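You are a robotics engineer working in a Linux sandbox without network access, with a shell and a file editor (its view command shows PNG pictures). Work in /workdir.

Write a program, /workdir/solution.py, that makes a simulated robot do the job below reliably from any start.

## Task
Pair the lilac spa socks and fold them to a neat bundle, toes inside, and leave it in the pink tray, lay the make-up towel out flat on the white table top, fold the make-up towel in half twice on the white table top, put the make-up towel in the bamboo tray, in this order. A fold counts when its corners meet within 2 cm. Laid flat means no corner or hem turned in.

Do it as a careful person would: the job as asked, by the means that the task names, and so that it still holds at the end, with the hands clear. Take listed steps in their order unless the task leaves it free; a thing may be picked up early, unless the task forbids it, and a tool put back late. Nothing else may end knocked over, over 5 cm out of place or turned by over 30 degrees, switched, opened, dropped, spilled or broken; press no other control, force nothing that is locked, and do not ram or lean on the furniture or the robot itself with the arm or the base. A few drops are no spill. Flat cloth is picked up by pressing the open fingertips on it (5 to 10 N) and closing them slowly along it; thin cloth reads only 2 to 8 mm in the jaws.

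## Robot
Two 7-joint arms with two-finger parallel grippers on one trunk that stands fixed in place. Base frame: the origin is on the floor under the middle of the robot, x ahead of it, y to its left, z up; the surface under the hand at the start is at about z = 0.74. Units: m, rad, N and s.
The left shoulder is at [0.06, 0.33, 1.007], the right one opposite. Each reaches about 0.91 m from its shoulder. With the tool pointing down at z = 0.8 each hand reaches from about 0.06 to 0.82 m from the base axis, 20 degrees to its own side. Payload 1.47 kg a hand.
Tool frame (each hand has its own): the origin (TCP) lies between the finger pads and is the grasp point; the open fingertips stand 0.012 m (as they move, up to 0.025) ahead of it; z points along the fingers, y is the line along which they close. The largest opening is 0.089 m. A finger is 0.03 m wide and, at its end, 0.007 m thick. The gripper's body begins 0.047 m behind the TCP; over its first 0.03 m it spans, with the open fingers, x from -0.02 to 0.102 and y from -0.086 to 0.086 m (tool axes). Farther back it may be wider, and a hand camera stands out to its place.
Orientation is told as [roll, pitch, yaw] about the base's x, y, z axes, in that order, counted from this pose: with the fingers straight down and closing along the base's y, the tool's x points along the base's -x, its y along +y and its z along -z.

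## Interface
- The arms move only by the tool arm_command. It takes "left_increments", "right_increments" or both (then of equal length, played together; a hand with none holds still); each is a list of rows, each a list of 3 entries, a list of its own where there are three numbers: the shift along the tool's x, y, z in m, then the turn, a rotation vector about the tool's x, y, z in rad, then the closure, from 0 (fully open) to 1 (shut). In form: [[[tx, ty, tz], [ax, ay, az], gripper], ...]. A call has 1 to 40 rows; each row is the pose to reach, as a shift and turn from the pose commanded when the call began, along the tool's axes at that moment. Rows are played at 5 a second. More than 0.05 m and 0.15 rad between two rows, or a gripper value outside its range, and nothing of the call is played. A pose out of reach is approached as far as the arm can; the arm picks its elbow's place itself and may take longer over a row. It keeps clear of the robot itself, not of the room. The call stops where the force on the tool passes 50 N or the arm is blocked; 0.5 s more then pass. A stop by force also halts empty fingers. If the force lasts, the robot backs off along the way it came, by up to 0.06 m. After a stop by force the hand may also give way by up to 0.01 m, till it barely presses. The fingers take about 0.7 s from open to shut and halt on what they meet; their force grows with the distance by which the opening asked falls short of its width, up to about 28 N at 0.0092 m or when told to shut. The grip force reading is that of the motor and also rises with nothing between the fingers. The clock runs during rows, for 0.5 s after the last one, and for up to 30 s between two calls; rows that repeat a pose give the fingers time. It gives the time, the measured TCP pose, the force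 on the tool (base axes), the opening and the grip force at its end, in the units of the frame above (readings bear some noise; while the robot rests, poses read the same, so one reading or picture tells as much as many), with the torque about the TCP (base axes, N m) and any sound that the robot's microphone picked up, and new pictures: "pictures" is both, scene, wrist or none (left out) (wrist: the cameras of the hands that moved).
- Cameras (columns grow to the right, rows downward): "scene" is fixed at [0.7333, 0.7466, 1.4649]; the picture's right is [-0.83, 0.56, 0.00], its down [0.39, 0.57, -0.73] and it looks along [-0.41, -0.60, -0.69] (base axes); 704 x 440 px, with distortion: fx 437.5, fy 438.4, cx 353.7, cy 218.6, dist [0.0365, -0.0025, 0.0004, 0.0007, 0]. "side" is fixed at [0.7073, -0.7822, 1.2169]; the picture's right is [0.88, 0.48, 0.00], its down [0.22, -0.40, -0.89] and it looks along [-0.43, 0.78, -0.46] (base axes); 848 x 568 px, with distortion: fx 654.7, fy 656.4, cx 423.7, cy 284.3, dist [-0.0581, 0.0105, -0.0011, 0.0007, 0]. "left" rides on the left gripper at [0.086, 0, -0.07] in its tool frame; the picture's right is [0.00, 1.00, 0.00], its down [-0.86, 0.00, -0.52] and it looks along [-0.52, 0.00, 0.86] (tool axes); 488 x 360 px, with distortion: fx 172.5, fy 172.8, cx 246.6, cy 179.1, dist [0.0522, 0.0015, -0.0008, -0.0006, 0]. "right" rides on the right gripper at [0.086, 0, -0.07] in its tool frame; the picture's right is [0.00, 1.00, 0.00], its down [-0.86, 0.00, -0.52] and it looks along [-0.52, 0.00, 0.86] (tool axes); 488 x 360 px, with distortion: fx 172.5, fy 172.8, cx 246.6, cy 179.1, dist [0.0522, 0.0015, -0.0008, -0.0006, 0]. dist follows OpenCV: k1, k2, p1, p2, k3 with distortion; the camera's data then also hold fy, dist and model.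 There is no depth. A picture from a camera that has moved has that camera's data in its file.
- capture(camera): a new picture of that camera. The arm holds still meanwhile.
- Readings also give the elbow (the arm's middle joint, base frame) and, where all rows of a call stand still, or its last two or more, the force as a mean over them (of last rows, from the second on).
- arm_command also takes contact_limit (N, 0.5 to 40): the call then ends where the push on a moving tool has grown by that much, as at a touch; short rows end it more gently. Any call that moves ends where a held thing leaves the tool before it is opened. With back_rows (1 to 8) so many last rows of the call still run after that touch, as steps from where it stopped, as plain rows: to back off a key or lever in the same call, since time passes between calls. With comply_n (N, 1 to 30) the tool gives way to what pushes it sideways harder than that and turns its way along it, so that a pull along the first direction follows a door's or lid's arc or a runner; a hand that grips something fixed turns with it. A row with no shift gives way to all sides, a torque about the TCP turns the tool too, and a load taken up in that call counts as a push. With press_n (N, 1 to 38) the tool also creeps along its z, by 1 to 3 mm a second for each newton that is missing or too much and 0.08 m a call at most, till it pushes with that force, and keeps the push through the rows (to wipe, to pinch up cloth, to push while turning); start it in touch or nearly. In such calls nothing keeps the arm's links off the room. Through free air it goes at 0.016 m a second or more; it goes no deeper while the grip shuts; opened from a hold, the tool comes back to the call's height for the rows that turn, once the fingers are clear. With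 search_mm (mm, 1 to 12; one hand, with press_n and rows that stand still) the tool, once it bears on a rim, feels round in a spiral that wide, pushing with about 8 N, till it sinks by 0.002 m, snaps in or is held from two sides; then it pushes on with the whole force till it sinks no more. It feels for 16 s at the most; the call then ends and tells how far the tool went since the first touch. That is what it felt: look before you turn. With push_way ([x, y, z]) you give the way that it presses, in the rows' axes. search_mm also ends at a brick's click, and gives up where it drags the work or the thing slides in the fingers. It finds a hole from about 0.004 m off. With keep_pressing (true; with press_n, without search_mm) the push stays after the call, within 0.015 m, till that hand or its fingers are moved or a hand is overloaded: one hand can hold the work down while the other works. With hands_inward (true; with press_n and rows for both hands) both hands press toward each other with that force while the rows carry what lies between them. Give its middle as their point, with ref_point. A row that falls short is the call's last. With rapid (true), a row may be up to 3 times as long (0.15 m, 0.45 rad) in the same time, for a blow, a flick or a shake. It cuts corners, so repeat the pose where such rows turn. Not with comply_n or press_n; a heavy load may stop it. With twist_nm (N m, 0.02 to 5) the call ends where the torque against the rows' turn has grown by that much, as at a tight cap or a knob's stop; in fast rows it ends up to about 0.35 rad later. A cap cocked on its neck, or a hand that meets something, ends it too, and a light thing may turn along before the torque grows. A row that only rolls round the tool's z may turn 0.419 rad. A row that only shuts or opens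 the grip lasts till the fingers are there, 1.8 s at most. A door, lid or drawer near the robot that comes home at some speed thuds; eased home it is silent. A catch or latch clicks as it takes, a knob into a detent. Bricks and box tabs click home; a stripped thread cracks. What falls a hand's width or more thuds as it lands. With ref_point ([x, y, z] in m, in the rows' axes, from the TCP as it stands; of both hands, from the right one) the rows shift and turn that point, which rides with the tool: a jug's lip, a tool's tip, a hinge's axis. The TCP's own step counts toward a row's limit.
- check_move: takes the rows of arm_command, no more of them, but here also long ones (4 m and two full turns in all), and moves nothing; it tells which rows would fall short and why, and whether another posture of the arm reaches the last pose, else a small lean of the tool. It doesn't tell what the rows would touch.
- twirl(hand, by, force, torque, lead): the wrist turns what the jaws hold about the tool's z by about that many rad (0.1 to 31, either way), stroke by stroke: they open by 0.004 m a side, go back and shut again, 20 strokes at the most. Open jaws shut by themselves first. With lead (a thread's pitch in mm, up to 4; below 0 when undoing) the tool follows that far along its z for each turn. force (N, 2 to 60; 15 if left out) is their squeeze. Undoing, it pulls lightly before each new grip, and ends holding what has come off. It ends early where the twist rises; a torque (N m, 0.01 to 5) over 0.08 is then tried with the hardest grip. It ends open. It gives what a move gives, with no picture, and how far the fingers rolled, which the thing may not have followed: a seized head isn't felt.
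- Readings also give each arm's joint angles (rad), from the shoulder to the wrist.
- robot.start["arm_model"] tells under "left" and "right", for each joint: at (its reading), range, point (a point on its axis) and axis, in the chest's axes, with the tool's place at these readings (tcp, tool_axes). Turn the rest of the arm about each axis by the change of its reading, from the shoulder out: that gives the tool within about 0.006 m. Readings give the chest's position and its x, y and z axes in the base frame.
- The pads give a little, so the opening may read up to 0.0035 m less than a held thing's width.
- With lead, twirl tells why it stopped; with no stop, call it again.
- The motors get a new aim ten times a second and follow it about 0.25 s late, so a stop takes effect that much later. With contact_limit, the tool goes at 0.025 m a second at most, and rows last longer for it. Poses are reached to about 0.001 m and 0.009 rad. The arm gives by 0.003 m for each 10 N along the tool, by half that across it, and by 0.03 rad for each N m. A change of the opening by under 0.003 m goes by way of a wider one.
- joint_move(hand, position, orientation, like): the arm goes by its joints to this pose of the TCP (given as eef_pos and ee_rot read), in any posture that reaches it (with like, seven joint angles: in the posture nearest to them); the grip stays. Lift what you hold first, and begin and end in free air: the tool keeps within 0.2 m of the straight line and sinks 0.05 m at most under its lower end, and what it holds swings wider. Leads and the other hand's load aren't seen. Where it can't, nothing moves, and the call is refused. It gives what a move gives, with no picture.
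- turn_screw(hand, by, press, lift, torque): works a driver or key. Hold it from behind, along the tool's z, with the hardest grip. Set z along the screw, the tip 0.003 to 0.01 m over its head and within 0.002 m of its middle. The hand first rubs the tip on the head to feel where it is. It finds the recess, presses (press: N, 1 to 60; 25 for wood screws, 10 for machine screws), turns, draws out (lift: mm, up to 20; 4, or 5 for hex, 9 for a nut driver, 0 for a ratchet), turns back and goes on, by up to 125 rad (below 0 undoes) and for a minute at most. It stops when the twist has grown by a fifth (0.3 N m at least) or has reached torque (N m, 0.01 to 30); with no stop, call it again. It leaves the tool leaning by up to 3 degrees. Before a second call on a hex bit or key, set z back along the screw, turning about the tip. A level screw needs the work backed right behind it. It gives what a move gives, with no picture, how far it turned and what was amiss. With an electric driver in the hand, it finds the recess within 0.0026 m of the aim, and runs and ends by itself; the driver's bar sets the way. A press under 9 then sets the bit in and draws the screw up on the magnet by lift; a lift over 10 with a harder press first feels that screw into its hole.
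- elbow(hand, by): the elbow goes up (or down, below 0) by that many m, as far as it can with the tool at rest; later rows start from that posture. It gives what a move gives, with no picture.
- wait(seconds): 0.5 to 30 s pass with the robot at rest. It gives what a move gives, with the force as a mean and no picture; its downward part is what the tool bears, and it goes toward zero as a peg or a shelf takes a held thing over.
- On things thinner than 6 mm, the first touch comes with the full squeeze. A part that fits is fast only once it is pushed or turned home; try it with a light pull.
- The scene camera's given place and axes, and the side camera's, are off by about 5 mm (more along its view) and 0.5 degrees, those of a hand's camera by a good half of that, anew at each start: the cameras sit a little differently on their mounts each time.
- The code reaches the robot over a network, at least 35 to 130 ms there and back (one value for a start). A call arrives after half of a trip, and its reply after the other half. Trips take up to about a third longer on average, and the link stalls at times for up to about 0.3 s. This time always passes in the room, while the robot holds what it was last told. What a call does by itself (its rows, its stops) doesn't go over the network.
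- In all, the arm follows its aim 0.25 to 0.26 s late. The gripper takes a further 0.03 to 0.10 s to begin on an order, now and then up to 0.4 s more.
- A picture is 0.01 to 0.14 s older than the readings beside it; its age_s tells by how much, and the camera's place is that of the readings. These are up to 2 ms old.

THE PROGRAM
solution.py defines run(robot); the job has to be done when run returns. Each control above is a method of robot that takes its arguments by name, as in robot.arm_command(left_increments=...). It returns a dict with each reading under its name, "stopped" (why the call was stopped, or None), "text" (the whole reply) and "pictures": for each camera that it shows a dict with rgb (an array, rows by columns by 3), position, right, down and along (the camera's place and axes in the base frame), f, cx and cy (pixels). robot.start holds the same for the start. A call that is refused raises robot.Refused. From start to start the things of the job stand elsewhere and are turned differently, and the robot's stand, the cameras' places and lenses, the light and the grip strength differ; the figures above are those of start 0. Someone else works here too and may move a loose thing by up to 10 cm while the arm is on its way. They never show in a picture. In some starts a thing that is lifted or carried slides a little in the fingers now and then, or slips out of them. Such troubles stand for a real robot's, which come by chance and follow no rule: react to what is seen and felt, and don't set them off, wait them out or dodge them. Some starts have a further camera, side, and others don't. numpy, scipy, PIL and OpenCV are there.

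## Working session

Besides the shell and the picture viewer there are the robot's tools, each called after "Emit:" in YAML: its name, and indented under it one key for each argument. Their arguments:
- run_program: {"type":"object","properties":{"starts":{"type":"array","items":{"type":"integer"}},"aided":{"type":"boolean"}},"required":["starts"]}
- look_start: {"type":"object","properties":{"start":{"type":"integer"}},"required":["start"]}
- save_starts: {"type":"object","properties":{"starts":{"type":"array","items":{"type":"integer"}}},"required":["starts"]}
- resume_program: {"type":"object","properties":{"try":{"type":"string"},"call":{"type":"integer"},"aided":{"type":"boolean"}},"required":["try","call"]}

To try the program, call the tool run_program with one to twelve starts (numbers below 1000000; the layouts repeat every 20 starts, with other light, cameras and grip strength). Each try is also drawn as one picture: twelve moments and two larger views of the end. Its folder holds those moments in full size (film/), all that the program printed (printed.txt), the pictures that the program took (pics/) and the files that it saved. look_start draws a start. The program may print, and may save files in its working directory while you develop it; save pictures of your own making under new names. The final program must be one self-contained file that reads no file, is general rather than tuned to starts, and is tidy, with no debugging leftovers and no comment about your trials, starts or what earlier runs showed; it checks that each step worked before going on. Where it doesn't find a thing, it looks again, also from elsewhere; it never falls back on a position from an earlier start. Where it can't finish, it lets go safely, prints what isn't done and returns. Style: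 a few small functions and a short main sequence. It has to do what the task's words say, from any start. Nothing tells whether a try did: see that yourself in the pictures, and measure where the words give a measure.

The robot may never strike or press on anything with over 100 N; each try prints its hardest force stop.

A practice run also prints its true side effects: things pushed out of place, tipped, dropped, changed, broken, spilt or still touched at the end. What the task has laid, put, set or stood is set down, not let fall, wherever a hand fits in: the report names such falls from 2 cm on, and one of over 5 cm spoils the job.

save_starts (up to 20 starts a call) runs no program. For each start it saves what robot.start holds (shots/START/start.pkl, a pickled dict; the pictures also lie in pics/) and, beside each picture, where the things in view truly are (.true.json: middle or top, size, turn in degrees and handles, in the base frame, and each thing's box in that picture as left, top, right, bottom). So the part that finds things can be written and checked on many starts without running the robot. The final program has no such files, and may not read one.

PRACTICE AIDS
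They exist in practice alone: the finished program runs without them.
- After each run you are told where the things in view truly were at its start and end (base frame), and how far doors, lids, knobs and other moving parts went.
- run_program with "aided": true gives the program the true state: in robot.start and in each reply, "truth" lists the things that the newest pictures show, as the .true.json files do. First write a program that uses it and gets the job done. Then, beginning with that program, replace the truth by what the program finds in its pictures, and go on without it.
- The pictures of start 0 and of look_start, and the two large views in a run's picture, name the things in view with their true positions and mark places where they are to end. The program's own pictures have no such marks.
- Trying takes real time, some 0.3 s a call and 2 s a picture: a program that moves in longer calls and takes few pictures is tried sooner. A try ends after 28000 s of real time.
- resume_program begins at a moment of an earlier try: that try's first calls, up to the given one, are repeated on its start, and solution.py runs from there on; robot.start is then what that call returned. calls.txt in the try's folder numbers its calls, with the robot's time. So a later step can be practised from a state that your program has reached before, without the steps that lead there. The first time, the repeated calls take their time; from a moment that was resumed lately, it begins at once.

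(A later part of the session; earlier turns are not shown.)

```bash
cd /workdir; cat src/e_arms.py src/f_cloth.py
```

```text
# ---------------------------------------------------------------- moving

class Pose:
    """Where a hand is to be: the place of its shut fingertips, its yaw (counted on without wrapping), its lean and
    its opening. None keeps what it has."""

    def __init__(self, place=None, yaw=None, lean=None, opening=None):
        self.parts = place, yaw, lean, opening

    def after(self, before):
        """This pose as one vector, filled in from the one before."""
        kept = before[:3], before[3], before[4:6], before[6]
        return np.hstack([old if new is None else new for old, new in zip(kept, self.parts)])


def in_reach(hand, state):
    """The state with a lean that keeps the wrist bent near the shoulder and the arm long enough far from it."""
    state = state.copy()
    out, lean = unit(state[:2] - SHOULDER[hand]), state[4:6]
    most = (0.1 + 2.5 * (state[2] - TABLE) + 1.5 * max(gap(state[:2], SHOULDER[hand]) - 0.45, 0)
            + 0.6 * abs(lean @ across(out)))
    lean -= max(lean @ out - most, 0) * out
    while lean @ out < 1.1:
        along = hand_axes(0.0, lean)[:, 2]
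        wrist = state[:3] - 0.275 * along - 0.076 * unit([*out, 0] - (out @ along[:2]) * along)
        if gap(wrist, [*SHOULDER[hand], SHOULDER_Z]) < 0.637:
            break
        lean += 0.02 * out
    return state


def overreach(hand, point):
    """By how much a table point is too far away for upright fingers."""
    return max(gap(point, SHOULDER[hand]) - 0.69, 0.0)


def middle_yaw(hand, point):
    """The yaw at which the wrist is in the middle of its range over a point."""
    return heading(point[:2] - SHOULDER[hand]) + SIGN[hand] * math.pi


class Arms:
    """The robot's controls in base-frame terms."""

    def __init__(self, robot):
        self.robot, self.reply, self.doubted = robot, robot.start, False
        self.opening = {hand: self.width(hand) * (self.width(hand) > 0.02) for hand in HANDS}
        self.yaw = {hand: middle_yaw(hand, self.place(hand)) + SIGN[hand] * self.joints(hand)[6] for hand in HANDS}

    def axes(self, hand):
        return Rotation.from_euler("xyz", self.reply[hand + "_ee_rot"]).as_matrix() @ DOWN

    def place(self, hand):
        return self.reply[hand + "_eef_pos"] + FINGERTIP * self.axes(hand)[:, 2]

    def joints(self, hand):
        return self.reply[hand + "_joint angles"]

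    def width(self, hand):
        return self.reply[hand + "_width"]

    def holds(self, hand):
        return self.opening[hand] < 0.002 and self.width(hand) > 0.001

    def state(self, hand):
        axes = self.axes(hand)
        lean = unit(axes[:2, 2]) * math.acos(np.clip(-axes[2, 2], -1, 1))
        level = hand_axes(0.0, -lean) @ DOWN @ axes
        self.yaw[hand] += wrap(heading(-level[:2, 0]) - self.yaw[hand])
        return np.hstack([self.place(hand), self.yaw[hand], lean, self.opening[hand]])

    def row(self, hand, state):
        now, then = self.axes(hand), hand_axes(state[3], state[4:6])
        shift = state[:3] - FINGERTIP * then[:, 2] - self.reply[hand + "_eef_pos"]
        return [(now.T @ shift).tolist(), Rotation.from_matrix(now.T @ then).as_rotvec().tolist(),
                float(np.clip(1 - state[6] / OPEN, 0, 1))]

    def tracks(self, paths, speed):
        """Row by row states along the hands' paths, which are passed in step."""
        tracks = {hand: [self.state(hand)] for hand in paths}
        for poses in zip(*paths.values()):
            ends = {hand: (tracks[hand][-1], in_reach(hand, pose.after(tracks[hand][-1])))
                    for hand, pose in zip(paths, poses)}
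            count = max(max(gap(a[:3], b[:3]) / (speed / 5), (abs(b[3] - a[3]) + gap(a[4:6], b[4:6])) / 0.135, 1)
                        for a, b in ends.values())
            for hand, (a, b) in ends.items():
                tracks[hand] += list(np.linspace(a, b, math.ceil(count) + 1)[1:])
        return {hand: np.array(track[1:]) for hand, track in tracks.items()}

    def move(self, paths, speed=0.21, **options):
        """Follows a list of poses for each hand named, to their end or to the touch that was asked for."""
        tracks = self.tracks(paths, speed)
        while all(len(track) for track in tracks.values()):
            count = min(40, *(1 + np.sum(np.cumsum(np.abs(np.diff(track[:, 3:6], axis=0)).sum(1)) < 2.7)
                              for track in tracks.values()))
            holding = [hand for hand, track in tracks.items() if self.holds(hand) and track[:count, 6].max() < 0.002]
            self.reply = self.robot.arm_command(**options, **{
                hand + "_increments": [self.row(hand, state) for state in track[:count]]
                for hand, track in tracks.items()})
            stop = self.reply["stopped"] or ("out of reach" if "out of reach" in self.reply["text"] else "")
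            stop = stop if all(self.holds(hand) for hand in holding) else "the cloth slipped from the fingers"
            if "as was asked" in stop:
                return
            if stop and "left the tool" not in stop:
                self.opening = {hand: self.width(hand) * (self.width(hand) > 0.02) for hand in HANDS}
                raise Mishap(stop)
            count = int(re.search(r"row (\d+)", stop)[1]) if stop else count
            for hand, track in tracks.items():
                self.yaw[hand], self.opening[hand] = track[count - 1, [3, 6]]
            tracks = self.tracks({hand: [Pose(*np.split(state, [3, 4, 6])) for state in track[count:]]
                                  for hand, track in tracks.items()}, 0.24)

    def unwind(self, hand):
        """Brings an empty arm whose elbow or wrist has swung round back to its usual posture."""
        joints = self.joints(hand)
        if abs(joints[2]) > 0.45 or abs(joints[4]) > 2.4 or joints[5] < 0:
            place = at((0.43, 0.25 * SIGN[hand]), 0.44)
            self.reply = self.robot.joint_move(hand=hand, position=place.tolist(), orientation=[0, 0, math.pi],
                                               like=[0.2, -0.3, 0, 1.8, 0, 1.6, 0.2])
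            self.yaw[hand] = SIGN[hand] * math.pi

    def picture(self, camera):
        return self.robot.capture(camera=camera)["pictures"][camera]


# ---------------------------------------------------------------- handling cloth

def survey(arms, y=-0.03):
    """Looks at the table from above with both hands."""
    paths = {hand: [Pose(at((0.43, y + 0.17 * SIGN[hand]), 0.415), SIGN[hand] * math.pi, 0.3 * X, OPEN)]
             for hand in HANDS}
    arms.move(paths)
    for hand in HANDS:
        arms.unwind(hand)
    arms.move(paths)
    return Table([arms.picture(hand) for hand in HANDS])


def find_cloth(arms, colour):
    """The table and the cloth of that colour on it, looked for from up to three places."""
    for y in (-0.03, 0.22, -0.28):
        table = survey(arms, y)
        mask = table.cloth(colour)
        if mask.any():
            return table, mask
    raise Mishap(f"no {colour} is to be seen")


def parked(hand):
    return Pose(at((0.38, 0.39 * SIGN[hand]), 0.4), SIGN[hand] * math.pi, (0, 0), OPEN)


class Nip:
    """A pinch at the edge of cloth that is at most so thick: one fingertip holds it down at some depth, and the other
    sweeps the edge up to it. The wrist keeps room for the turn that is to follow on the way to the goal, and the
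    camera keeps off the crowded side."""

    def __init__(self, hand, edge, inward, depth=0.034, thick=0.001, turn=0.0, goal=None, crowded=(0, 0)):
        self.hand, self.inward, self.depth, self.thick = hand, inward, depth, thick
        self.point, self.opening, self.rise = edge + depth * inward, depth + 0.012, 0.35 * thick
        middles = middle_yaw(hand, edge), middle_yaw(hand, edge if goal is None else goal) - turn
        yaws = [yaw for yaw in heading(inward) + math.pi * np.arange(-3.5, 4) if way(yaw) @ crowded >= 0]
        self.yaw = min(yaws, key=lambda yaw: max(abs(yaw - middle) for middle in middles))
        needed = in_reach(hand, np.r_[at(self.point, 0), 0, 0, 0, 0])[4:6]
        share = unit(needed) @ across(inward)
        self.tilt = across(inward) * np.linalg.norm(needed) * share / max(share ** 2, 0.25)

    def pose(self, inner, opening):
        """The pose with the inner fingertip at that place and the outer one lower by the cloth's thickness."""
        lean = min(self.rise / (opening + 0.007), 2.2 * self.rise / self.opening, 0.55)
        along = hand_axes(0.0, lean * self.inward + self.tilt)[:, 2]
        closing = np.r_[math.cos(lean) * self.inward, math.sin(lean)]
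        place = inner - opening / 2 * closing + 0.013 * (opening / OPEN) ** 2.5 * along
        return Pose(place, self.yaw, lean * self.inward + self.tilt, opening)

    def above(self, height):
        return self.pose(at(self.point, self.thick + height + 0.015 * np.linalg.norm(self.tilt)), self.opening)

    def closing(self, pressed):
        """The poses that shut the fingers, from the place at which they press on the cloth and feel its thickness."""
        inner = at(self.point, 0) + pressed - self.pose(at(self.point, 0), self.opening).parts[0]
        felt = inner[2] - TABLE - 0.015 * np.linalg.norm(self.tilt)
        dbg("THICK", round(felt, 4), self.thick, self.tilt.round(2))
        self.rise = np.clip(felt - 0.0005, self.rise, self.thick)
        return [self.pose(inner, opening) for opening in [*np.linspace(self.opening, 0, 8), 0]]


class Pleat(Nip):
    """A pinch within flat cloth: both fingertips slide alike, so that the ridge rises right over the point."""

    def __init__(self, hand, point, square, opening):
        super().__init__(hand, point - (opening / 2 - 0.012) * square, square, opening - 0.012, 0.0)

    def pose(self, inner, opening):
        return super().pose(inner - np.r_[(self.opening - opening) / 2 * self.inward, 0], opening)


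def press(arms, hands, force=6):
    """Sinks the open fingertips until they bear on what lies under them."""
    for _ in range(6):
        arms.move({hand: [Pose()] * 4 for hand in hands}, press_n=force)
        if all(arms.reply[hand + "_force"][2] > 0.6 * force for hand in hands):
            return
    raise Mishap("the fingers found nothing to press on")


def lift_check(arms, hands):
    arms.move({hand: [Pose(arms.place(hand) + [0, 0, 0.012]), Pose()] for hand in hands})
    if not all(arms.holds(hand) for hand in hands):
        raise Mishap("the fingers caught no cloth")


def check_unmoved(arms, nips, colour, mask):
    """Compares what the hovering hands see round their pinches with the map that these were planned on. A fresh map
    that shows the same as the one that was doubted last is trusted."""
    if (arms.doubted ^ mask).sum() < 0.06 * mask.sum():
        return
    for nip in nips:
        close = Table([arms.picture(nip.hand)], (0.003 + nip.thick / 2,))
        distance = np.linalg.norm(GRID - nip.point, axis=2)
        differs = (close.mask(colour) ^ mask) & close.seen & (distance < (0.13 if nip.thick else 0.26))
        dbg("UNMOVED", nip.hand, round(float((clearance(~differs) - 0.02 * distance - 0.3 * nip.thick).max()), 4))
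        if (clearance(~differs) > 0.008 + 0.02 * distance + 0.3 * nip.thick).sum() > 10:
            arms.doubted = mask
            raise Mishap(f"the {colour} has been moved")


def reach_for(arms, nips, colour, mask):
    """Brings the open fingertips down to their pinches; a hand that is idle gets out of the way."""
    arms.move({**{hand: [parked(hand)] for hand in HANDS if not arms.holds(hand)},
               **{nip.hand: [nip.above(0.11)] for nip in nips}})
    check_unmoved(arms, nips, colour, mask)
    arms.move({nip.hand: [nip.above(0.007), Pose()] for nip in nips}, 0.15)


def pinch(arms, nips, force):
    press(arms, [nip.hand for nip in nips], force)
    arms.move({nip.hand: nip.closing(arms.place(nip.hand)) for nip in nips}, press_n=force)


def take(arms, nips, colour, mask):
    """Pinches up the cloth with one hand or both."""
    reach_for(arms, nips, colour, mask)
    pinch(arms, nips, 6)
    lift_check(arms, [nip.hand for nip in nips])
    shots(arms, [nip.hand for nip in nips])


def let_go(arms, away):
    """Opens the hands named and draws each off along its vector, which strokes the edge flat, and then upward."""
    arms.move({hand: [Pose(opening=max(arms.opening[hand], arms.width(hand) + 0.026)), Pose(),
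                      Pose(arms.place(hand) + [*shift, 0.01]), Pose(arms.place(hand) + [*shift, 0.12])]
               for hand, shift in away.items()}, 0.13)


def put_down(arms):
    """After a mishap: draws the empty or lower hand back, then sets down on the table whatever is still held."""
    for hand in sorted(HANDS, key=lambda hand: (arms.holds(hand), arms.place(hand)[2])):
        place = arms.place(hand)
        try:
            if arms.holds(hand) and not arms.holds(OTHER[hand]) and place[2] > TABLE + 0.05:
                spot = np.clip(place[:2], (0.42, -0.15), (0.6, 0.08))
                arms.move({hand: [Pose([*spot, place[2]])]})
                arms.move({hand: [Pose(at(spot, 0.07), middle_yaw(hand, spot), (0, 0))]})
                arms.move({hand: [Pose(at(spot, 0.015))]}, contact_limit=3)
            let_go(arms, {hand: (0.02 if arms.place(hand)[2] < TABLE + 0.1 else 0.12) * SIGN[hand] * Y})
            arms.unwind(hand)
            arms.move({hand: [parked(hand)]})
        except (Mishap, arms.robot.Refused):
            continue


def fold(arms, nips, creases, goals, colour, mask, under, lean=0.45):
    """Turns pinched edges over their crease points and holds them at their goals, on cloth that thick."""
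    take(arms, nips, colour, mask)
    paths = {}
    for nip, crease, goal in zip(nips, creases, goals):
        reach, onward = gap(nip.point, crease), unit(goal - crease)
        end, yaw = goal - nip.depth * onward, nip.yaw + wrap(heading(onward) - heading(nip.inward))
        paths[nip.hand] = [Pose(at(nip.point + 0.24 * reach * nip.inward, 0.54 * reach)),
                           Pose(at(crease, 0.95 * reach + under / 2), (nip.yaw + yaw) / 2, (0, 0)),
                           Pose(at(end - 0.4 * reach * onward, under + 0.6 * reach), yaw, -0.67 * lean * onward),
                           Pose(at(end - 0.06 * reach * onward, under + 0.2 * reach), yaw, -lean * onward),
                           Pose(at(end, under + 0.008))]
    arms.move({hand: path[:3] for hand, path in paths.items()}, 0.12)
    shots(arms, paths)
    arms.move({hand: path[3:] for hand, path in paths.items()}, 0.1)
    shots(arms, paths)


def drape(arms, ends, trailing, hang, under=0.0, run_up=0.08, lean=0.3):
    """Lays cloth that hangs so far from the hands, by drawing it to their end points while it trails behind."""
    arms.move({hand: [Pose(at(end + (hang + run_up) * trailing, hang + 0.084 - 0.3 * run_up), None, lean * trailing),
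                      Pose(), Pose()] for hand, end in ends.items()}, 0.17)
    shots(arms, [])
    arms.move({hand: [Pose(at(end + (hang - 0.03) * trailing, hang - 0.03), None, lean * trailing),
                      Pose(at(end + 0.03 * trailing, under + 0.025), None, 0.67 * lean * trailing),
                      Pose(at(end, under + 0.01))] for hand, end in ends.items()}, 0.14)
    shots(arms, [])


def stretch(arms, y, most):
    """Draws the hands apart until the cloth between them is taut; gives their places for a little slack."""
    arms.move({hand: [Pose([*arms.place(hand)[:1], y + SIGN[hand] * most / 2, arms.place(hand)[2]])]
               for hand in HANDS}, 0.03, contact_limit=1.8)
    half = gap(arms.place("left"), arms.place("right")) / 2 - 0.006
    dbg("SPAN", 2 * half + 0.012)
    return {hand: SIGN[hand] * half * Y for hand in HANDS}


def pinch_heap(arms, hand, spot, closing):
    """Pinches up cloth of unknown height from above."""
    arms.move({hand: [Pose(at(spot, 0.2), Nip(hand, spot, closing).yaw, (0, 0), 0.06), Pose(at(spot, 0.06))],
               OTHER[hand]: [parked(OTHER[hand]), Pose()]})
    arms.move({hand: [Pose(at(spot, 0.008))]}, contact_limit=5)
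    press(arms, [hand])
    arms.move({hand: [Pose(opening=opening) for opening in (0.045, 0.03, 0.015, 0)]}, press_n=6)
    lift_check(arms, [hand])


# ---------------------------------------------------------------- the trays

class Tray:
    """A tray, whose middle and long axis are looked for with the left hand from up to three places."""

    def __init__(self, arms, colour):
        self.colour = colour
        arms.unwind("left")
        for spot in ((0.48, 0.36), (0.52, 0.5), (0.45, 0.2)):
            arms.move({"left": [Pose(at(spot, 0.4), math.pi / 2, (0.15, 0), OPEN)], "right": [parked("right")]})
            found = find_tray(arms.picture("left"), colour)
            if found:
                self.centre, self.axis = found
                return
        raise Mishap(f"the {colour} tray isn't to be seen")

    def update(self, pic):
        self.centre, self.axis = find_tray(pic, self.colour, (self.centre, self.axis))

    def footprint(self):
        return paint(self.centre + turned(box(*TRAYS[self.colour]), heading(self.axis)))

    def cloth(self, arms, colour):
        """Looks into the tray; gives the cloth of that colour in and around it."""
        out = unit(self.centre - SHOULDER["left"])
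        arms.move({"left": [Pose(at(self.centre - 0.08 * out, 0.3), middle_yaw("left", self.centre), 0.45 * out, OPEN)]})
        pic = arms.picture("left")
        self.update(pic)
        return Table([pic], (TRAY_FLOOR + 0.01,)).cloth(colour, self.footprint())


def half_turn(old, new):
    """The least turn that brings one axis into line with another."""
    return wrap(2 * (heading(new) - heading(old))) / 2


def lay_in_tray(arms, tray, colour, mask, inward, thick, depth, lean=0.3, aside=0.0):
    """Grips all layers of folded cloth from one side and sets it down in the tray; gives the way in which the cloth
    then lies from its gripped edge."""
    pack = Patch(mask)
    edge = edge_of(mask, pack.centre - aside * across(inward), -inward, 0.06)
    turn = min(half_turn(pack.axis, tray.axis) + math.pi * np.array([-1, 0, 1]),
               key=lambda turn: 0.006 * abs(turn) + overreach("left", tray.centre + turned(edge - pack.centre, turn)))
    nip = Nip("left", edge, inward, depth, thick, turn, tray.centre)
    hang = gap(nip.point, edge_of(mask, pack.centre, inward, 0.06))
    take(arms, [nip], colour, mask)
    height = 0.06 + 1.3 * hang
    arms.move({"left": [Pose(at(nip.point + 0.3 * hang * inward, height), None, lean * inward),
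                        Pose(at(tray.centre, height), nip.yaw + turn, lean * turned(inward, turn))]}, 0.13)
    tray.update(arms.picture("left"))
    shots(arms, [])
    turn += half_turn(turned(pack.axis, turn), tray.axis)
    end, inward = tray.centre + turned(nip.point - pack.centre, turn), turned(inward, turn)
    touch = end + (hang - 0.008 - 0.04 * lean) * inward
    arms.move({"left": [Pose(at(touch, height), nip.yaw + turn, lean * inward),
                        Pose(at(touch, hang + 0.026 - 0.02 * lean)),
                        Pose(at(end, TRAY_FLOOR + 0.01 + thick / 2), None, min(0.83 * lean, 0.4) * inward)]}, 0.08)
    shots(arms, ["left"])
    arms.move({"left": [Pose(at(end - 0.015 * inward, TRAY_FLOOR + 0.012 + thick / 2), opening=0.04)]})
    let_go(arms, {"left": 0 * inward})
    return inward


def empty_tray(arms, tray, colour):
    """Brings cloth that lies in the tray or over its rim back to the table."""
    for _ in range(4):
        mask, inside = tray.cloth(arms, colour), tray.footprint()
        if not (mask & inside).any():
            return
        depth = np.minimum(clearance(~mask), clearance(inside) + clearance(~inside) - 0.04)
        spot = GRID[np.unravel_index(depth.argmax(), depth.shape)]
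        dbg("EMPTY", spot)
        with contextlib.suppress(Mishap):
            pinch_heap(arms, "left", spot, across(unit(spot - SHOULDER["left"])))
            arms.move({"left": [Pose(at(spot, 0.38), None, (0, 0))]}, 0.15)
        put_down(arms)


def stow(arms, colour, tray_colour, mask, grip, intact):
    """Puts folded cloth in a tray and tells whether it lies inside, still intact. If not, it is taken out again."""
    tray = Tray(arms, tray_colour)
    try:
        lay_in_tray(arms, tray, colour, mask, *grip)
        mask = tray.cloth(arms, colour)
        dbg("TRAY", tray_colour, "end", tray.centre.round(3), round(area(mask & ~tray.footprint()), 4), mask.any() and [round(float(v), 3) for v in (Patch(mask).length, Patch(mask).width, Patch(mask).filled, area(mask))])
        if mask.any() and area(mask & ~tray.footprint()) < 0.0005 and intact(Patch(mask)):
            return True
    except Mishap as mishap:
        dbg("MISHAP", mishap)
        put_down(arms)
    empty_tray(arms, tray, colour)
    return False


# ---------------------------------------------------------------- finding the ends of crumpled cloth in the air

HANG = np.array([0.46, -0.03])
HANG_HEIGHT = 0.71


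def hanging(hand):
    return Pose(at(HANG, HANG_HEIGHT), middle_yaw(hand, HANG), 1.3 * unit(HANG - SHOULDER[hand]))


def passing(hand, length):
    """A pose halfway up, near enough to the other hand's for cloth of that length."""
    return Pose(at(HANG + min(0.13, 0.4 * length) * SIGN[hand] * Y, 0.41), SIGN[hand] * 3.2,
                0.9 * unit(HANG - SHOULDER[hand]))


def watching(hand, x=0.0, height=0.41):
    """A pose beside the hanging cloth, with the camera below the fingers and looking level."""
    return Pose(at(HANG + (x, 0.2 * SIGN[hand]), height), SIGN[hand] * 1.5 * math.pi, -1.1 * SIGN[hand] * Y, OPEN)


def lowest_tip(pics, colour, depth):
    """The lowest place of the hanging cloth: the bottom of the space that has its colour in all pictures."""
    space = at(HANG, 0) + np.moveaxis(np.mgrid[-0.17:0.15:0.004, -depth:depth:0.004, 0.06:0.68:0.004], 0, -1)
    hull = np.all([View(pic, space.reshape(-1, *space.shape[2:])).shows(colour) for pic in pics], 0)
    labels, count = ndimage.label(hull.reshape(space.shape[:3]))
    points = space[labels == 1 + np.bincount(labels.ravel())[1:].argmax()] if count else space[:0, 0, 0]
    if len(points) < 60:
        raise Mishap(f"no {colour} hangs from the hand")
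    bottom = points[:, 2].min()
    return np.r_[points[points[:, 2] < bottom + 0.02, :2].mean(0), bottom]


def catch_tip(arms, hand, colour):
    """Grips the lowest tip of what hangs from the other hand; gives the length that hangs."""
    forward = np.array([0, -SIGN[hand], 0])
    for _ in range(3):
        arms.move({hand: [watching(hand)]})
        height = lowest_tip([arms.picture(hand)], colour, 0.004)[2] - TABLE
        pics = []
        for x in (-0.13, 0.09):
            arms.move({hand: [watching(hand, x, height + 0.05), Pose(), Pose()]})
            pics.append(arms.picture(hand))
        tip = lowest_tip(pics, colour, 0.15)
        dbg("TIP", tip.round(3), round(TABLE + HANG_HEIGHT - tip[2], 3))
        aim = tip + [0, 0, 0.009] + 0.028 * forward
        arms.move({hand: [Pose(aim - 0.1 * forward, None, 1.25 * forward[:2])]})
        arms.move({hand: [Pose(aim), Pose(), Pose(opening=0)]}, 0.12)
        if arms.holds(hand):
            return TABLE + HANG_HEIGHT - tip[2]
        arms.move({hand: [Pose(opening=OPEN), Pose(aim - 0.12 * forward)]})
    raise Mishap(f"the hanging {colour} wasn't caught")


def pick_up_heap(arms, mask, taken, in_middle):
    """Hangs crumpled cloth from one hand, gripped near its rim or in its middle; gives that hand."""
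    clear = clearance(taken)
    tips = [tip for tip in corners(mask) if sample(clear, tip.point)[0] > 0.05 and tip.point[0] > 0.29]
    if in_middle or not tips:
        depth = clearance(~mask) * (GRID[..., 0] > 0.27)
        spot, inward = GRID[np.unravel_index(depth.argmax(), depth.shape)], across(Patch(mask).axis)
    else:
        tip = min(tips, key=lambda tip: tip.angle)
        spot, inward = tip.point + 0.03 * tip.inward, tip.inward
    hand = "left" if spot[1] > 0 else "right"
    pinch_heap(arms, hand, spot, inward)
    arms.move({hand: [Pose(at(spot + 0.2 * (HANG - spot), 0.3)), hanging(hand)],
               OTHER[hand]: [Pose(), watching(OTHER[hand])]})
    return hand


def hold_by_ends(arms, upper, colour, full_length, y):
    """Passes hanging cloth from hand to hand by its lowest tip until the hands hold its two farthest ends."""
    length = catch_tip(arms, OTHER[upper], colour)
    for _ in range(3):
        arms.move({hand: [passing(hand, length)] for hand in HANDS})
        arms.move({upper: [Pose(opening=OPEN), Pose(at(HANG + 0.23 * SIGN[upper] * Y, 0.41))]})
        arms.move({OTHER[upper]: [hanging(OTHER[upper])], upper: [watching(upper)]})
        length, upper = catch_tip(arms, upper, colour), OTHER[upper]
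        if length > full_length - 0.035:
            break
    lower = OTHER[upper]
    arms.move({upper: [passing(upper, length)], lower: [Pose(at(HANG + 0.14 * SIGN[lower] * Y, 0.33))]})
    arms.move({hand: [Pose(at((0.5, y + SIGN[hand] * (length / 2 - 0.035)), 0.38), SIGN[hand] * 1.5 * math.pi,
                           -0.3 * SIGN[hand] * Y)] for hand in HANDS})
    return stretch(arms, y, length + 0.06)
```

```bash
cd /workdir; cat src/h_towel.py src/i_main.py; cat dev/var.py dev/dbg.py dev/mk.sh
```

```text
# ---------------------------------------------------------------- the towel

TOWEL_ROUNDS = 30


def lies_flat(mask):
    """Whether the towel shows its full size and four whole corners."""
    found = corners(mask)
    if len(found) != 4 or area(mask) < 0.955 * TOWEL.prod():
        return False
    sides = np.sort([gap(a.point, b.point) for a, b in zip(found, found[1:] + found[:1])])
    dbg("FLAT?", sides.round(3))
    return all(sides > TOWEL[[1, 1, 0, 0]] - 0.025) and all(abs(c.angle - 90) < 14 and c.missing < 0.008 for c in found)


def upper_hem(table, mask):
    """The two ends of the long hem that lies uppermost on a towel folded along its diagonal, and the way into it."""
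    rim, inside, hems = outline(mask)[::2], clearance(~mask), []
    ends = rim[list(np.unravel_index(spatial.distance.cdist(rim, rim).argmax(), (len(rim),) * 2))]
    for corner in corners(mask):
        near, far = sorted(ends, key=lambda end: gap(end, corner.point))
        if gap(near, corner.point) > 0.17 and gap(far, corner.point) > 0.33:
            line, inward = np.linspace(corner.point, far, 200), across(unit(far - corner.point))
            hidden = line[sample(inside, line) > 0.015]
            contrast = table.line_contrast(hidden, inward) if len(hidden) > 30 else 0.03
            hems.append((contrast, corner.point, far, inward * np.sign(inward @ corner.inward)))
    dbg("HEMS", [(round(float(h[0]), 3), h[1].round(2).tolist(), round(gap(h[1], h[2]), 3)) for h in hems])
    if not hems:
        raise Mishap("no long hem of the towel shows")
    return max(hems, key=lambda hem: hem[0])[1:]


def spread_by(arms, mask, room, one, two, inward):
    """Lifts the towel by the two ends of a long hem, draws it taut and lays it down on its other face."""
    left, right = sorted((one, two), key=lambda end: -end[1])
    along, turn = unit(left - right), wrap(math.pi / 2 - heading(left - right))
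    nips = [Nip(hand, end - 0.014 * SIGN[hand] * along, inward, 0.03, 0.003, turn)
            for hand, end in zip(HANDS, (left, right))]
    take(arms, nips, "towel", mask)
    half, trailing = gap(left, right) / 2 - 0.05, -X * np.sign(turned(inward, turn)[0])
    arms.move({nip.hand: [Pose(at(nip.point - 0.008 * SIGN[nip.hand] * along + 0.03 * inward, 0.12)),
                          Pose(at((0.5, room[1] + SIGN[nip.hand] * half), 0.38), nip.yaw + turn, (0, 0))]
               for nip in nips}, 0.18)
    offsets, hang = stretch(arms, room[1], 2 * half + 0.12), TOWEL[1] - 0.022
    drape(arms, {hand: room + offset - (hang - TOWEL[1] / 2) * trailing for hand, offset in offsets.items()},
          trailing, hang, run_up=0.14, lean=0.55)
    let_go(arms, {hand: -0.035 * trailing for hand in HANDS})


def open_out(arms, mask, taken, room, in_middle):
    """Finds a diagonal of the crumpled towel in the air, lays it down and spreads it by the hem that then shows."""
    offsets = hold_by_ends(arms, pick_up_heap(arms, mask, taken, in_middle), "towel", math.hypot(*TOWEL), room[1])
    drape(arms, {hand: room + offset - 0.1 * X for hand, offset in offsets.items()}, X, 0.25)
    let_go(arms, {hand: 0.025 * SIGN[hand] * Y for hand in HANDS})
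    table, mask = find_cloth(arms, "towel")
    dbg("LOOK M")
    spread_by(arms, mask, room, *upper_hem(table, mask))


def flatten(arms, table, mask, tries):
    """One step towards a towel that lies flat."""
    taken = table.taken(but=mask)
    room = free_spot(taken, box(0.33, 0.58), (0.5, -0.05))[1]
    dbg("ROOM", room)
    pairs = [(a.flaw + b.flaw + abs(gap(a.point, b.point) - TOWEL[0] + 0.006) / 0.01, a, b)
             for a, b in itertools.combinations(corners(mask), 2) if abs(unit(a.point - b.point)[1]) > 0.3]
    flaw, a, b = min(pairs, key=lambda entry: entry[0], default=(99, None, None))
    dbg("PAIR", flaw)
    if flaw < 7 and area(mask) > 0.65 * TOWEL.prod():
        inward = across(unit(a.point - b.point))
        spread_by(arms, mask, room, a.point, b.point, inward * np.sign(inward @ (a.inward + b.inward)))
    else:
        open_out(arms, mask, taken, room, in_middle=tries % 3 == 2)


def sight(arms, patch):
    """The towel's outline as seen from two opposite sides, so that the camera's errors cancel in a mean."""
    middle, sights = middle_yaw("left", patch.centre), []
    offset = (heading(across(patch.axis)) - middle) % math.pi
    for turn in np.clip([offset - math.pi, offset], -2.8, 2.8):
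        arms.move({"left": [Pose(at(patch.centre, 0.31), middle + turn, (0, 0), OPEN)], "right": [parked("right")]})
        mask = Table([arms.picture("left")]).cloth("towel")
        if not mask.any():
            raise Mishap("the towel isn't where it was expected")
        sights.append(Patch(mask, patch.axis))
    arms.unwind("left")
    dbg("SIGHT", [[round(float(v), 4) for v in (s.length, s.width, s.filled)] for s in sights])
    return sights


def corner_of(sights, outward):
    return np.mean([patch.farthest(outward) for patch in sights], 0)


def fold_hanging(arms, mask, sights):
    """The first fold: lifts the towel by the middles of its long hems, so that its halves hang together, and lays
    it down with the crease to the left."""
    onward, pleats, points = sights[0].axis, [], {}
    for hand in HANDS:
        out = -SIGN[hand] * across(onward)
        middle = (corner_of(sights, out + onward) + corner_of(sights, out - onward)) / 2
        point = edge_of(mask, middle - 0.04 * out, out) - 0.013 * out - 0.003 * onward
        pleats.append(Pleat(hand, point, onward, 0.05))
        points[hand] = point - 0.002 * out
    take(arms, pleats, "towel", mask)
    hang, shift = sights[0].length / 2 - 0.02, np.clip((0.535, 0.085) - sights[0].centre, (-0.04, 0.095), (0.04, 0.2))
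    arms.move({hand: [Pose(at(point, hang + 0.06), None, (0, 0))] for hand, point in points.items()}, 0.13)
    drape(arms, {hand: point + shift for hand, point in points.items()}, -onward, hang, run_up=0.1, lean=0.5)
    let_go(arms, {hand: 0.035 * onward for hand in HANDS})


def fold_over(arms, mask, sights):
    """The second fold: turns the far edge over onto the near one. The hinder fingertips then push flat what stood
    between the fingers, skimming the pack so as not to drag it."""
    onward, nips, goals = -sights[0].axis, [], []
    depth, height = arms.variant[0], arms.variant[1]
    for hand, inset in zip(HANDS, (0.03, 0.02)):
        side = -SIGN[hand] * across(onward)
        start, goal = (corner_of(sights, side + out) + 0.002 * out - inset * side for out in (-onward, onward))
        nips.append(Nip(hand, start, onward, depth, 0.007, crowded=-side))
        goals.append(goal)
    creases = [(nip.point - depth * onward + goal) / 2 for nip, goal in zip(nips, goals)]
    fold(arms, nips, creases, goals, "towel", mask, under=0.009, lean=0.27)
    arms.move({hand: [Pose(opening=arms.width(hand) + 0.008), Pose(),
                      Pose(at(goal + (0.012 - depth) * onward, height), None, (0, 0), 0.04)]
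               for hand, goal in zip(HANDS, goals)}, 0.06)
    shots(arms, HANDS)
    arms.move({hand: [Pose(at(goal + 0.028 * onward, height))] for hand, goal in zip(HANDS, goals)}, 0.06)
    shots(arms, HANDS)
    arms.move({hand: [Pose(at(goal + 0.035 * onward, 0.12))] for hand, goal in zip(HANDS, goals)}, 0.13)


def towel_job(arms):
    """Spreads, folds and stows the towel; each round does the step that its present shape calls for."""
    folds = 0
    for tries in range(TOWEL_ROUNDS):
        try:
            table, mask = find_cloth(arms, "towel")
            patch = Patch(mask)
            dbg("LOOK", arms.robot.n, folds, round(area(mask), 4), round(patch.length, 3), round(patch.width, 3), round(patch.filled, 2), [(round(c.angle), round(1000 * c.missing)) for c in corners(mask)])
            if lies_flat(mask):
                folds = 1
                fold_hanging(arms, mask, sight(arms, patch))
            elif folds and patch.measures(TOWEL[1], TOWEL[0] / 2, 0.02, 0.02):
                folds = 2
                next_variant(arms)
                fold_over(arms, mask, sight(arms, Patch(mask, X)))
            elif folds == 2 and patch.measures(TOWEL[0] / 2, TOWEL[1] / 2, 0.03, 0.045):
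                if try_stows(arms, mask):
                    return True
                folds = 0
            else:
                folds = 0
                flatten(arms, table, mask, tries)
        except Mishap as mishap:
            dbg("MISHAP", mishap)
            put_down(arms)
    return False
# ---------------------------------------------------------------- the job

def run(robot):
    arms = Arms(robot)
    if not sock_job(arms):
        print("Not done: the socks aren't folded in the pink tray, and the towel wasn't begun.")
    elif not towel_job(arms):
        print("Not done: the socks are in the pink tray, but the towel isn't folded in the bamboo tray.")
    else:
        print("Done: the socks are in the pink tray and the towel is in the bamboo tray.")

def dump_socks(arms):
    for _ in range(3):
        table = survey(arms); mask = table.cloth("sock") & (GRID[..., 1] < 0.3) & (GRID[..., 1] > -0.33)
        if area(mask) < 0.02: return
        socks, _ = fit_socks(mask, table.seen, 2 if area(mask) > 0.045 else 1)
        socks = sorted(socks, key=lambda s: s.ankle[0])
        spots = {h: max((s.ankle + 0.13 * s.leg, s.ankle + 0.12 * s.foot), key=lambda p: SIGN[h] * p[1]) for h, s in zip(HANDS, socks)}
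        arms.move({h: [Pose(at(p, 0.12), None, (0, 0), 0.05), Pose(at(p, 0.01))] for h, p in spots.items()})
        press(arms, list(spots))
        arms.move({h: [Pose(opening=o) for o in (0.035, 0.02, 0.008, 0)] for h in spots}, press_n=6)
        goal = {"left": (0.33, 0.47), "right": (0.42, -0.6)}
        try:
            arms.move({h: [Pose(at(p, 0.36)), Pose(at(goal[h], 0.36)), Pose(at(goal[h], 0.1)), Pose(opening=OPEN), Pose(at(goal[h], 0.3))] for h, p in spots.items()}, 0.24)
        except Mishap:
            put_down(arms)


def inspect(arms, patch, inward, low=True):
    diag = unit(inward + across(inward)); point = patch.farthest(-diag)
    middle = middle_yaw("left", point); yaw = middle + np.clip(wrap(heading(diag) - middle), -2.6, 2.6)
    shots(arms, [])
    arms.move({"left": [Pose(at(point + 0.05 * way(yaw), 0.14), yaw, (0, 0), OPEN), Pose()], "right": [parked("right"), Pose()]})
    arms.picture("left")
    arms.move({"left": [Pose(at(point - 0.02 * way(yaw), 0.08), yaw, 0.25 * way(yaw)), Pose()]})
    arms.picture("left")
    if low:
        yaw = middle + np.clip(wrap(heading(across(inward)) - middle), -2.6, 2.6)
        arms.move({"left": [Pose(at(point + 0.02 * inward - 0.02 * across(inward), 0.045), yaw, 0.4 * way(yaw)), Pose()]})
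        arms.picture("left")
    dbg("INSPECT", [patch.centre.round(4).tolist(), point.round(4).tolist(), inward.round(3).tolist(), low])
    arms.move({"left": [Pose(at(point, 0.18), None, (0, 0))]}, 0.24)
    arms.unwind("left")

class Fake:
    def __init__(s, patch): s.centre, s.axis = np.array([0.5, np.clip(patch.centre[1], -0.05, 0.0)]), Y
    def update(s, pic): pass

FOLDS = [(0.034, 0.015), (0.026, 0.015), (0.042, 0.015), (0.034, 0.012)]
STOWS = [(0.055, 0.3, 0.0), (0.055, 0.3, 0.025), (0.07, 0.3, 0.0), (0.055, 0.65, 0.0), (0.045, 0.3, 0.012)]

def next_variant(arms):
    arms.variant = FOLDS[arms.k % 4]; arms.k += 1
    dbg("FOLD", arms.variant)

def try_stows(arms, mask):
    import time
    for k in range(3):
        patch = Patch(mask); inward = -across(patch.axis)
        inspect(arms, patch, inward)
        if not patch.measures(TOWEL[0] / 2, TOWEL[1] / 2, 0.025, 0.04):
            dbg("SIDE ruined", k); return False
        late = time.time() - arms.robot.t0 > 2350
        if k == 2 and not late: return False
        grip = STOWS[arms.j % 5]; arms.j += 1
        dbg("SIDE", "B%d/%d/%d" % (1000 * grip[0], 10 * grip[1], 1000 * grip[2]), k)
        if late:
            tray = Tray(arms, "bamboo")
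            inward = lay_in_tray(arms, tray, "towel", mask, inward, 0.012, *grip)
            mask = tray.cloth(arms, "towel"); p = Patch(mask)
            dbg("TRAY bamboo end", tray.centre.round(3), round(area(mask & ~tray.footprint()), 4), round(p.length, 3), round(p.width, 3), round(p.filled, 2))
            inspect(arms, p, inward, False)
            return True
        lay_in_tray(arms, Fake(patch), "towel", mask, inward, 0.012, *grip)
        _, mask = find_cloth(arms, "towel"); p = Patch(mask)
        dbg("LOOK", arms.robot.n, "V", round(area(mask), 4), round(p.length, 3), round(p.width, 3), round(p.filled, 2))

ORDER = [161, 168, 170, 171, 173, 175, 176, 178, 164, 165, 167, 179]

def run(robot):
    try:
        arms = Arms(Spy(robot))
        arms.k = arms.j = ORDER.index(START)
        dump_socks(arms)
        dbg("VARIANT")
        print(towel_job(arms))
    except SystemExit_:
        print("capped")
    except Exception:
        dbg(traceback.format_exc()); raise


import os, traceback
START = int(os.getcwd().split("start")[-1]) if "_start" in os.getcwd() else 0
_log = open("log.txt", "w")
def dbg(*a, **k):
    print(*a, file=_log, flush=True)

def shots(arms, hands):
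    for cam in [*hands, "side" if "side" in arms.robot.start["pictures"] else "scene"]:
        arms.robot.capture(camera=cam)

CAP = 3400
class SystemExit_(BaseException): pass
class Spy:
    def __init__(self, robot):
        self._r = robot; self.start = robot.start; self.Refused = robot.Refused; self.n = 0; self.p = 0; import time; self.t0 = time.time()
    def __getattr__(self, name):
        f = getattr(self._r, name)
        def call(**kw):
            import time as _t
            t0=_t.time()
            if t0 - self.t0 > CAP: raise SystemExit_()
            r = f(**kw); self.n += 1
            if name == "capture":
                self.p += 1
                dbg(f"  #{self.n} capture {kw['camera']} pic {self.p}", *([(t['name'][:4], t.get('centre'), t.get('corners'), t.get('top_z'), t.get('yaw')) for t in r.get('truth', []) if 'centre' in t and ('sock' in t['name'] or 'towel' in t['name'] or 'tray' in t['name'])]))
            elif name == "check_move":
                dbg(f"  #{self.n} check_move", r["text"][:300].replace("\n"," | "))
            else:
                hs = [h for h in HANDS if h + "_increments" in kw] or HANDS
                o = {k: v for k, v in kw.items() if not k.endswith("_increments")}
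                n = len(kw.get(hs[0] + "_increments", []))
                extra=[l for l in r["text"].split("\n") if not l.startswith(("stops so far","left_","right_","time:","chest","left joints","right joints"))]
                dbg(f"  #{self.n} [{r['time']:.1f}|{_t.time()-t0:.0f}] {name[:3]} {n} {o or ''}", *[f"{h[0].upper()} p={r[h+'_eef_pos']} r={r[h+'_ee_rot']} q={np.round(r[h+'_joint angles'],1).tolist()} F={r[h+'_force']} w={r[h+'_width']} g={r[h+'_gripper_force']}" for h in hs], *extra, flush=True)
            return r
        return call
cd /workdir; cat src/*.py dev/dbg.py dev/$1.py > solution.py; python -m pyflakes solution.py 2>/dev/null | head; python -c "import ast;ast.parse(open('solution.py').read())"; date
```

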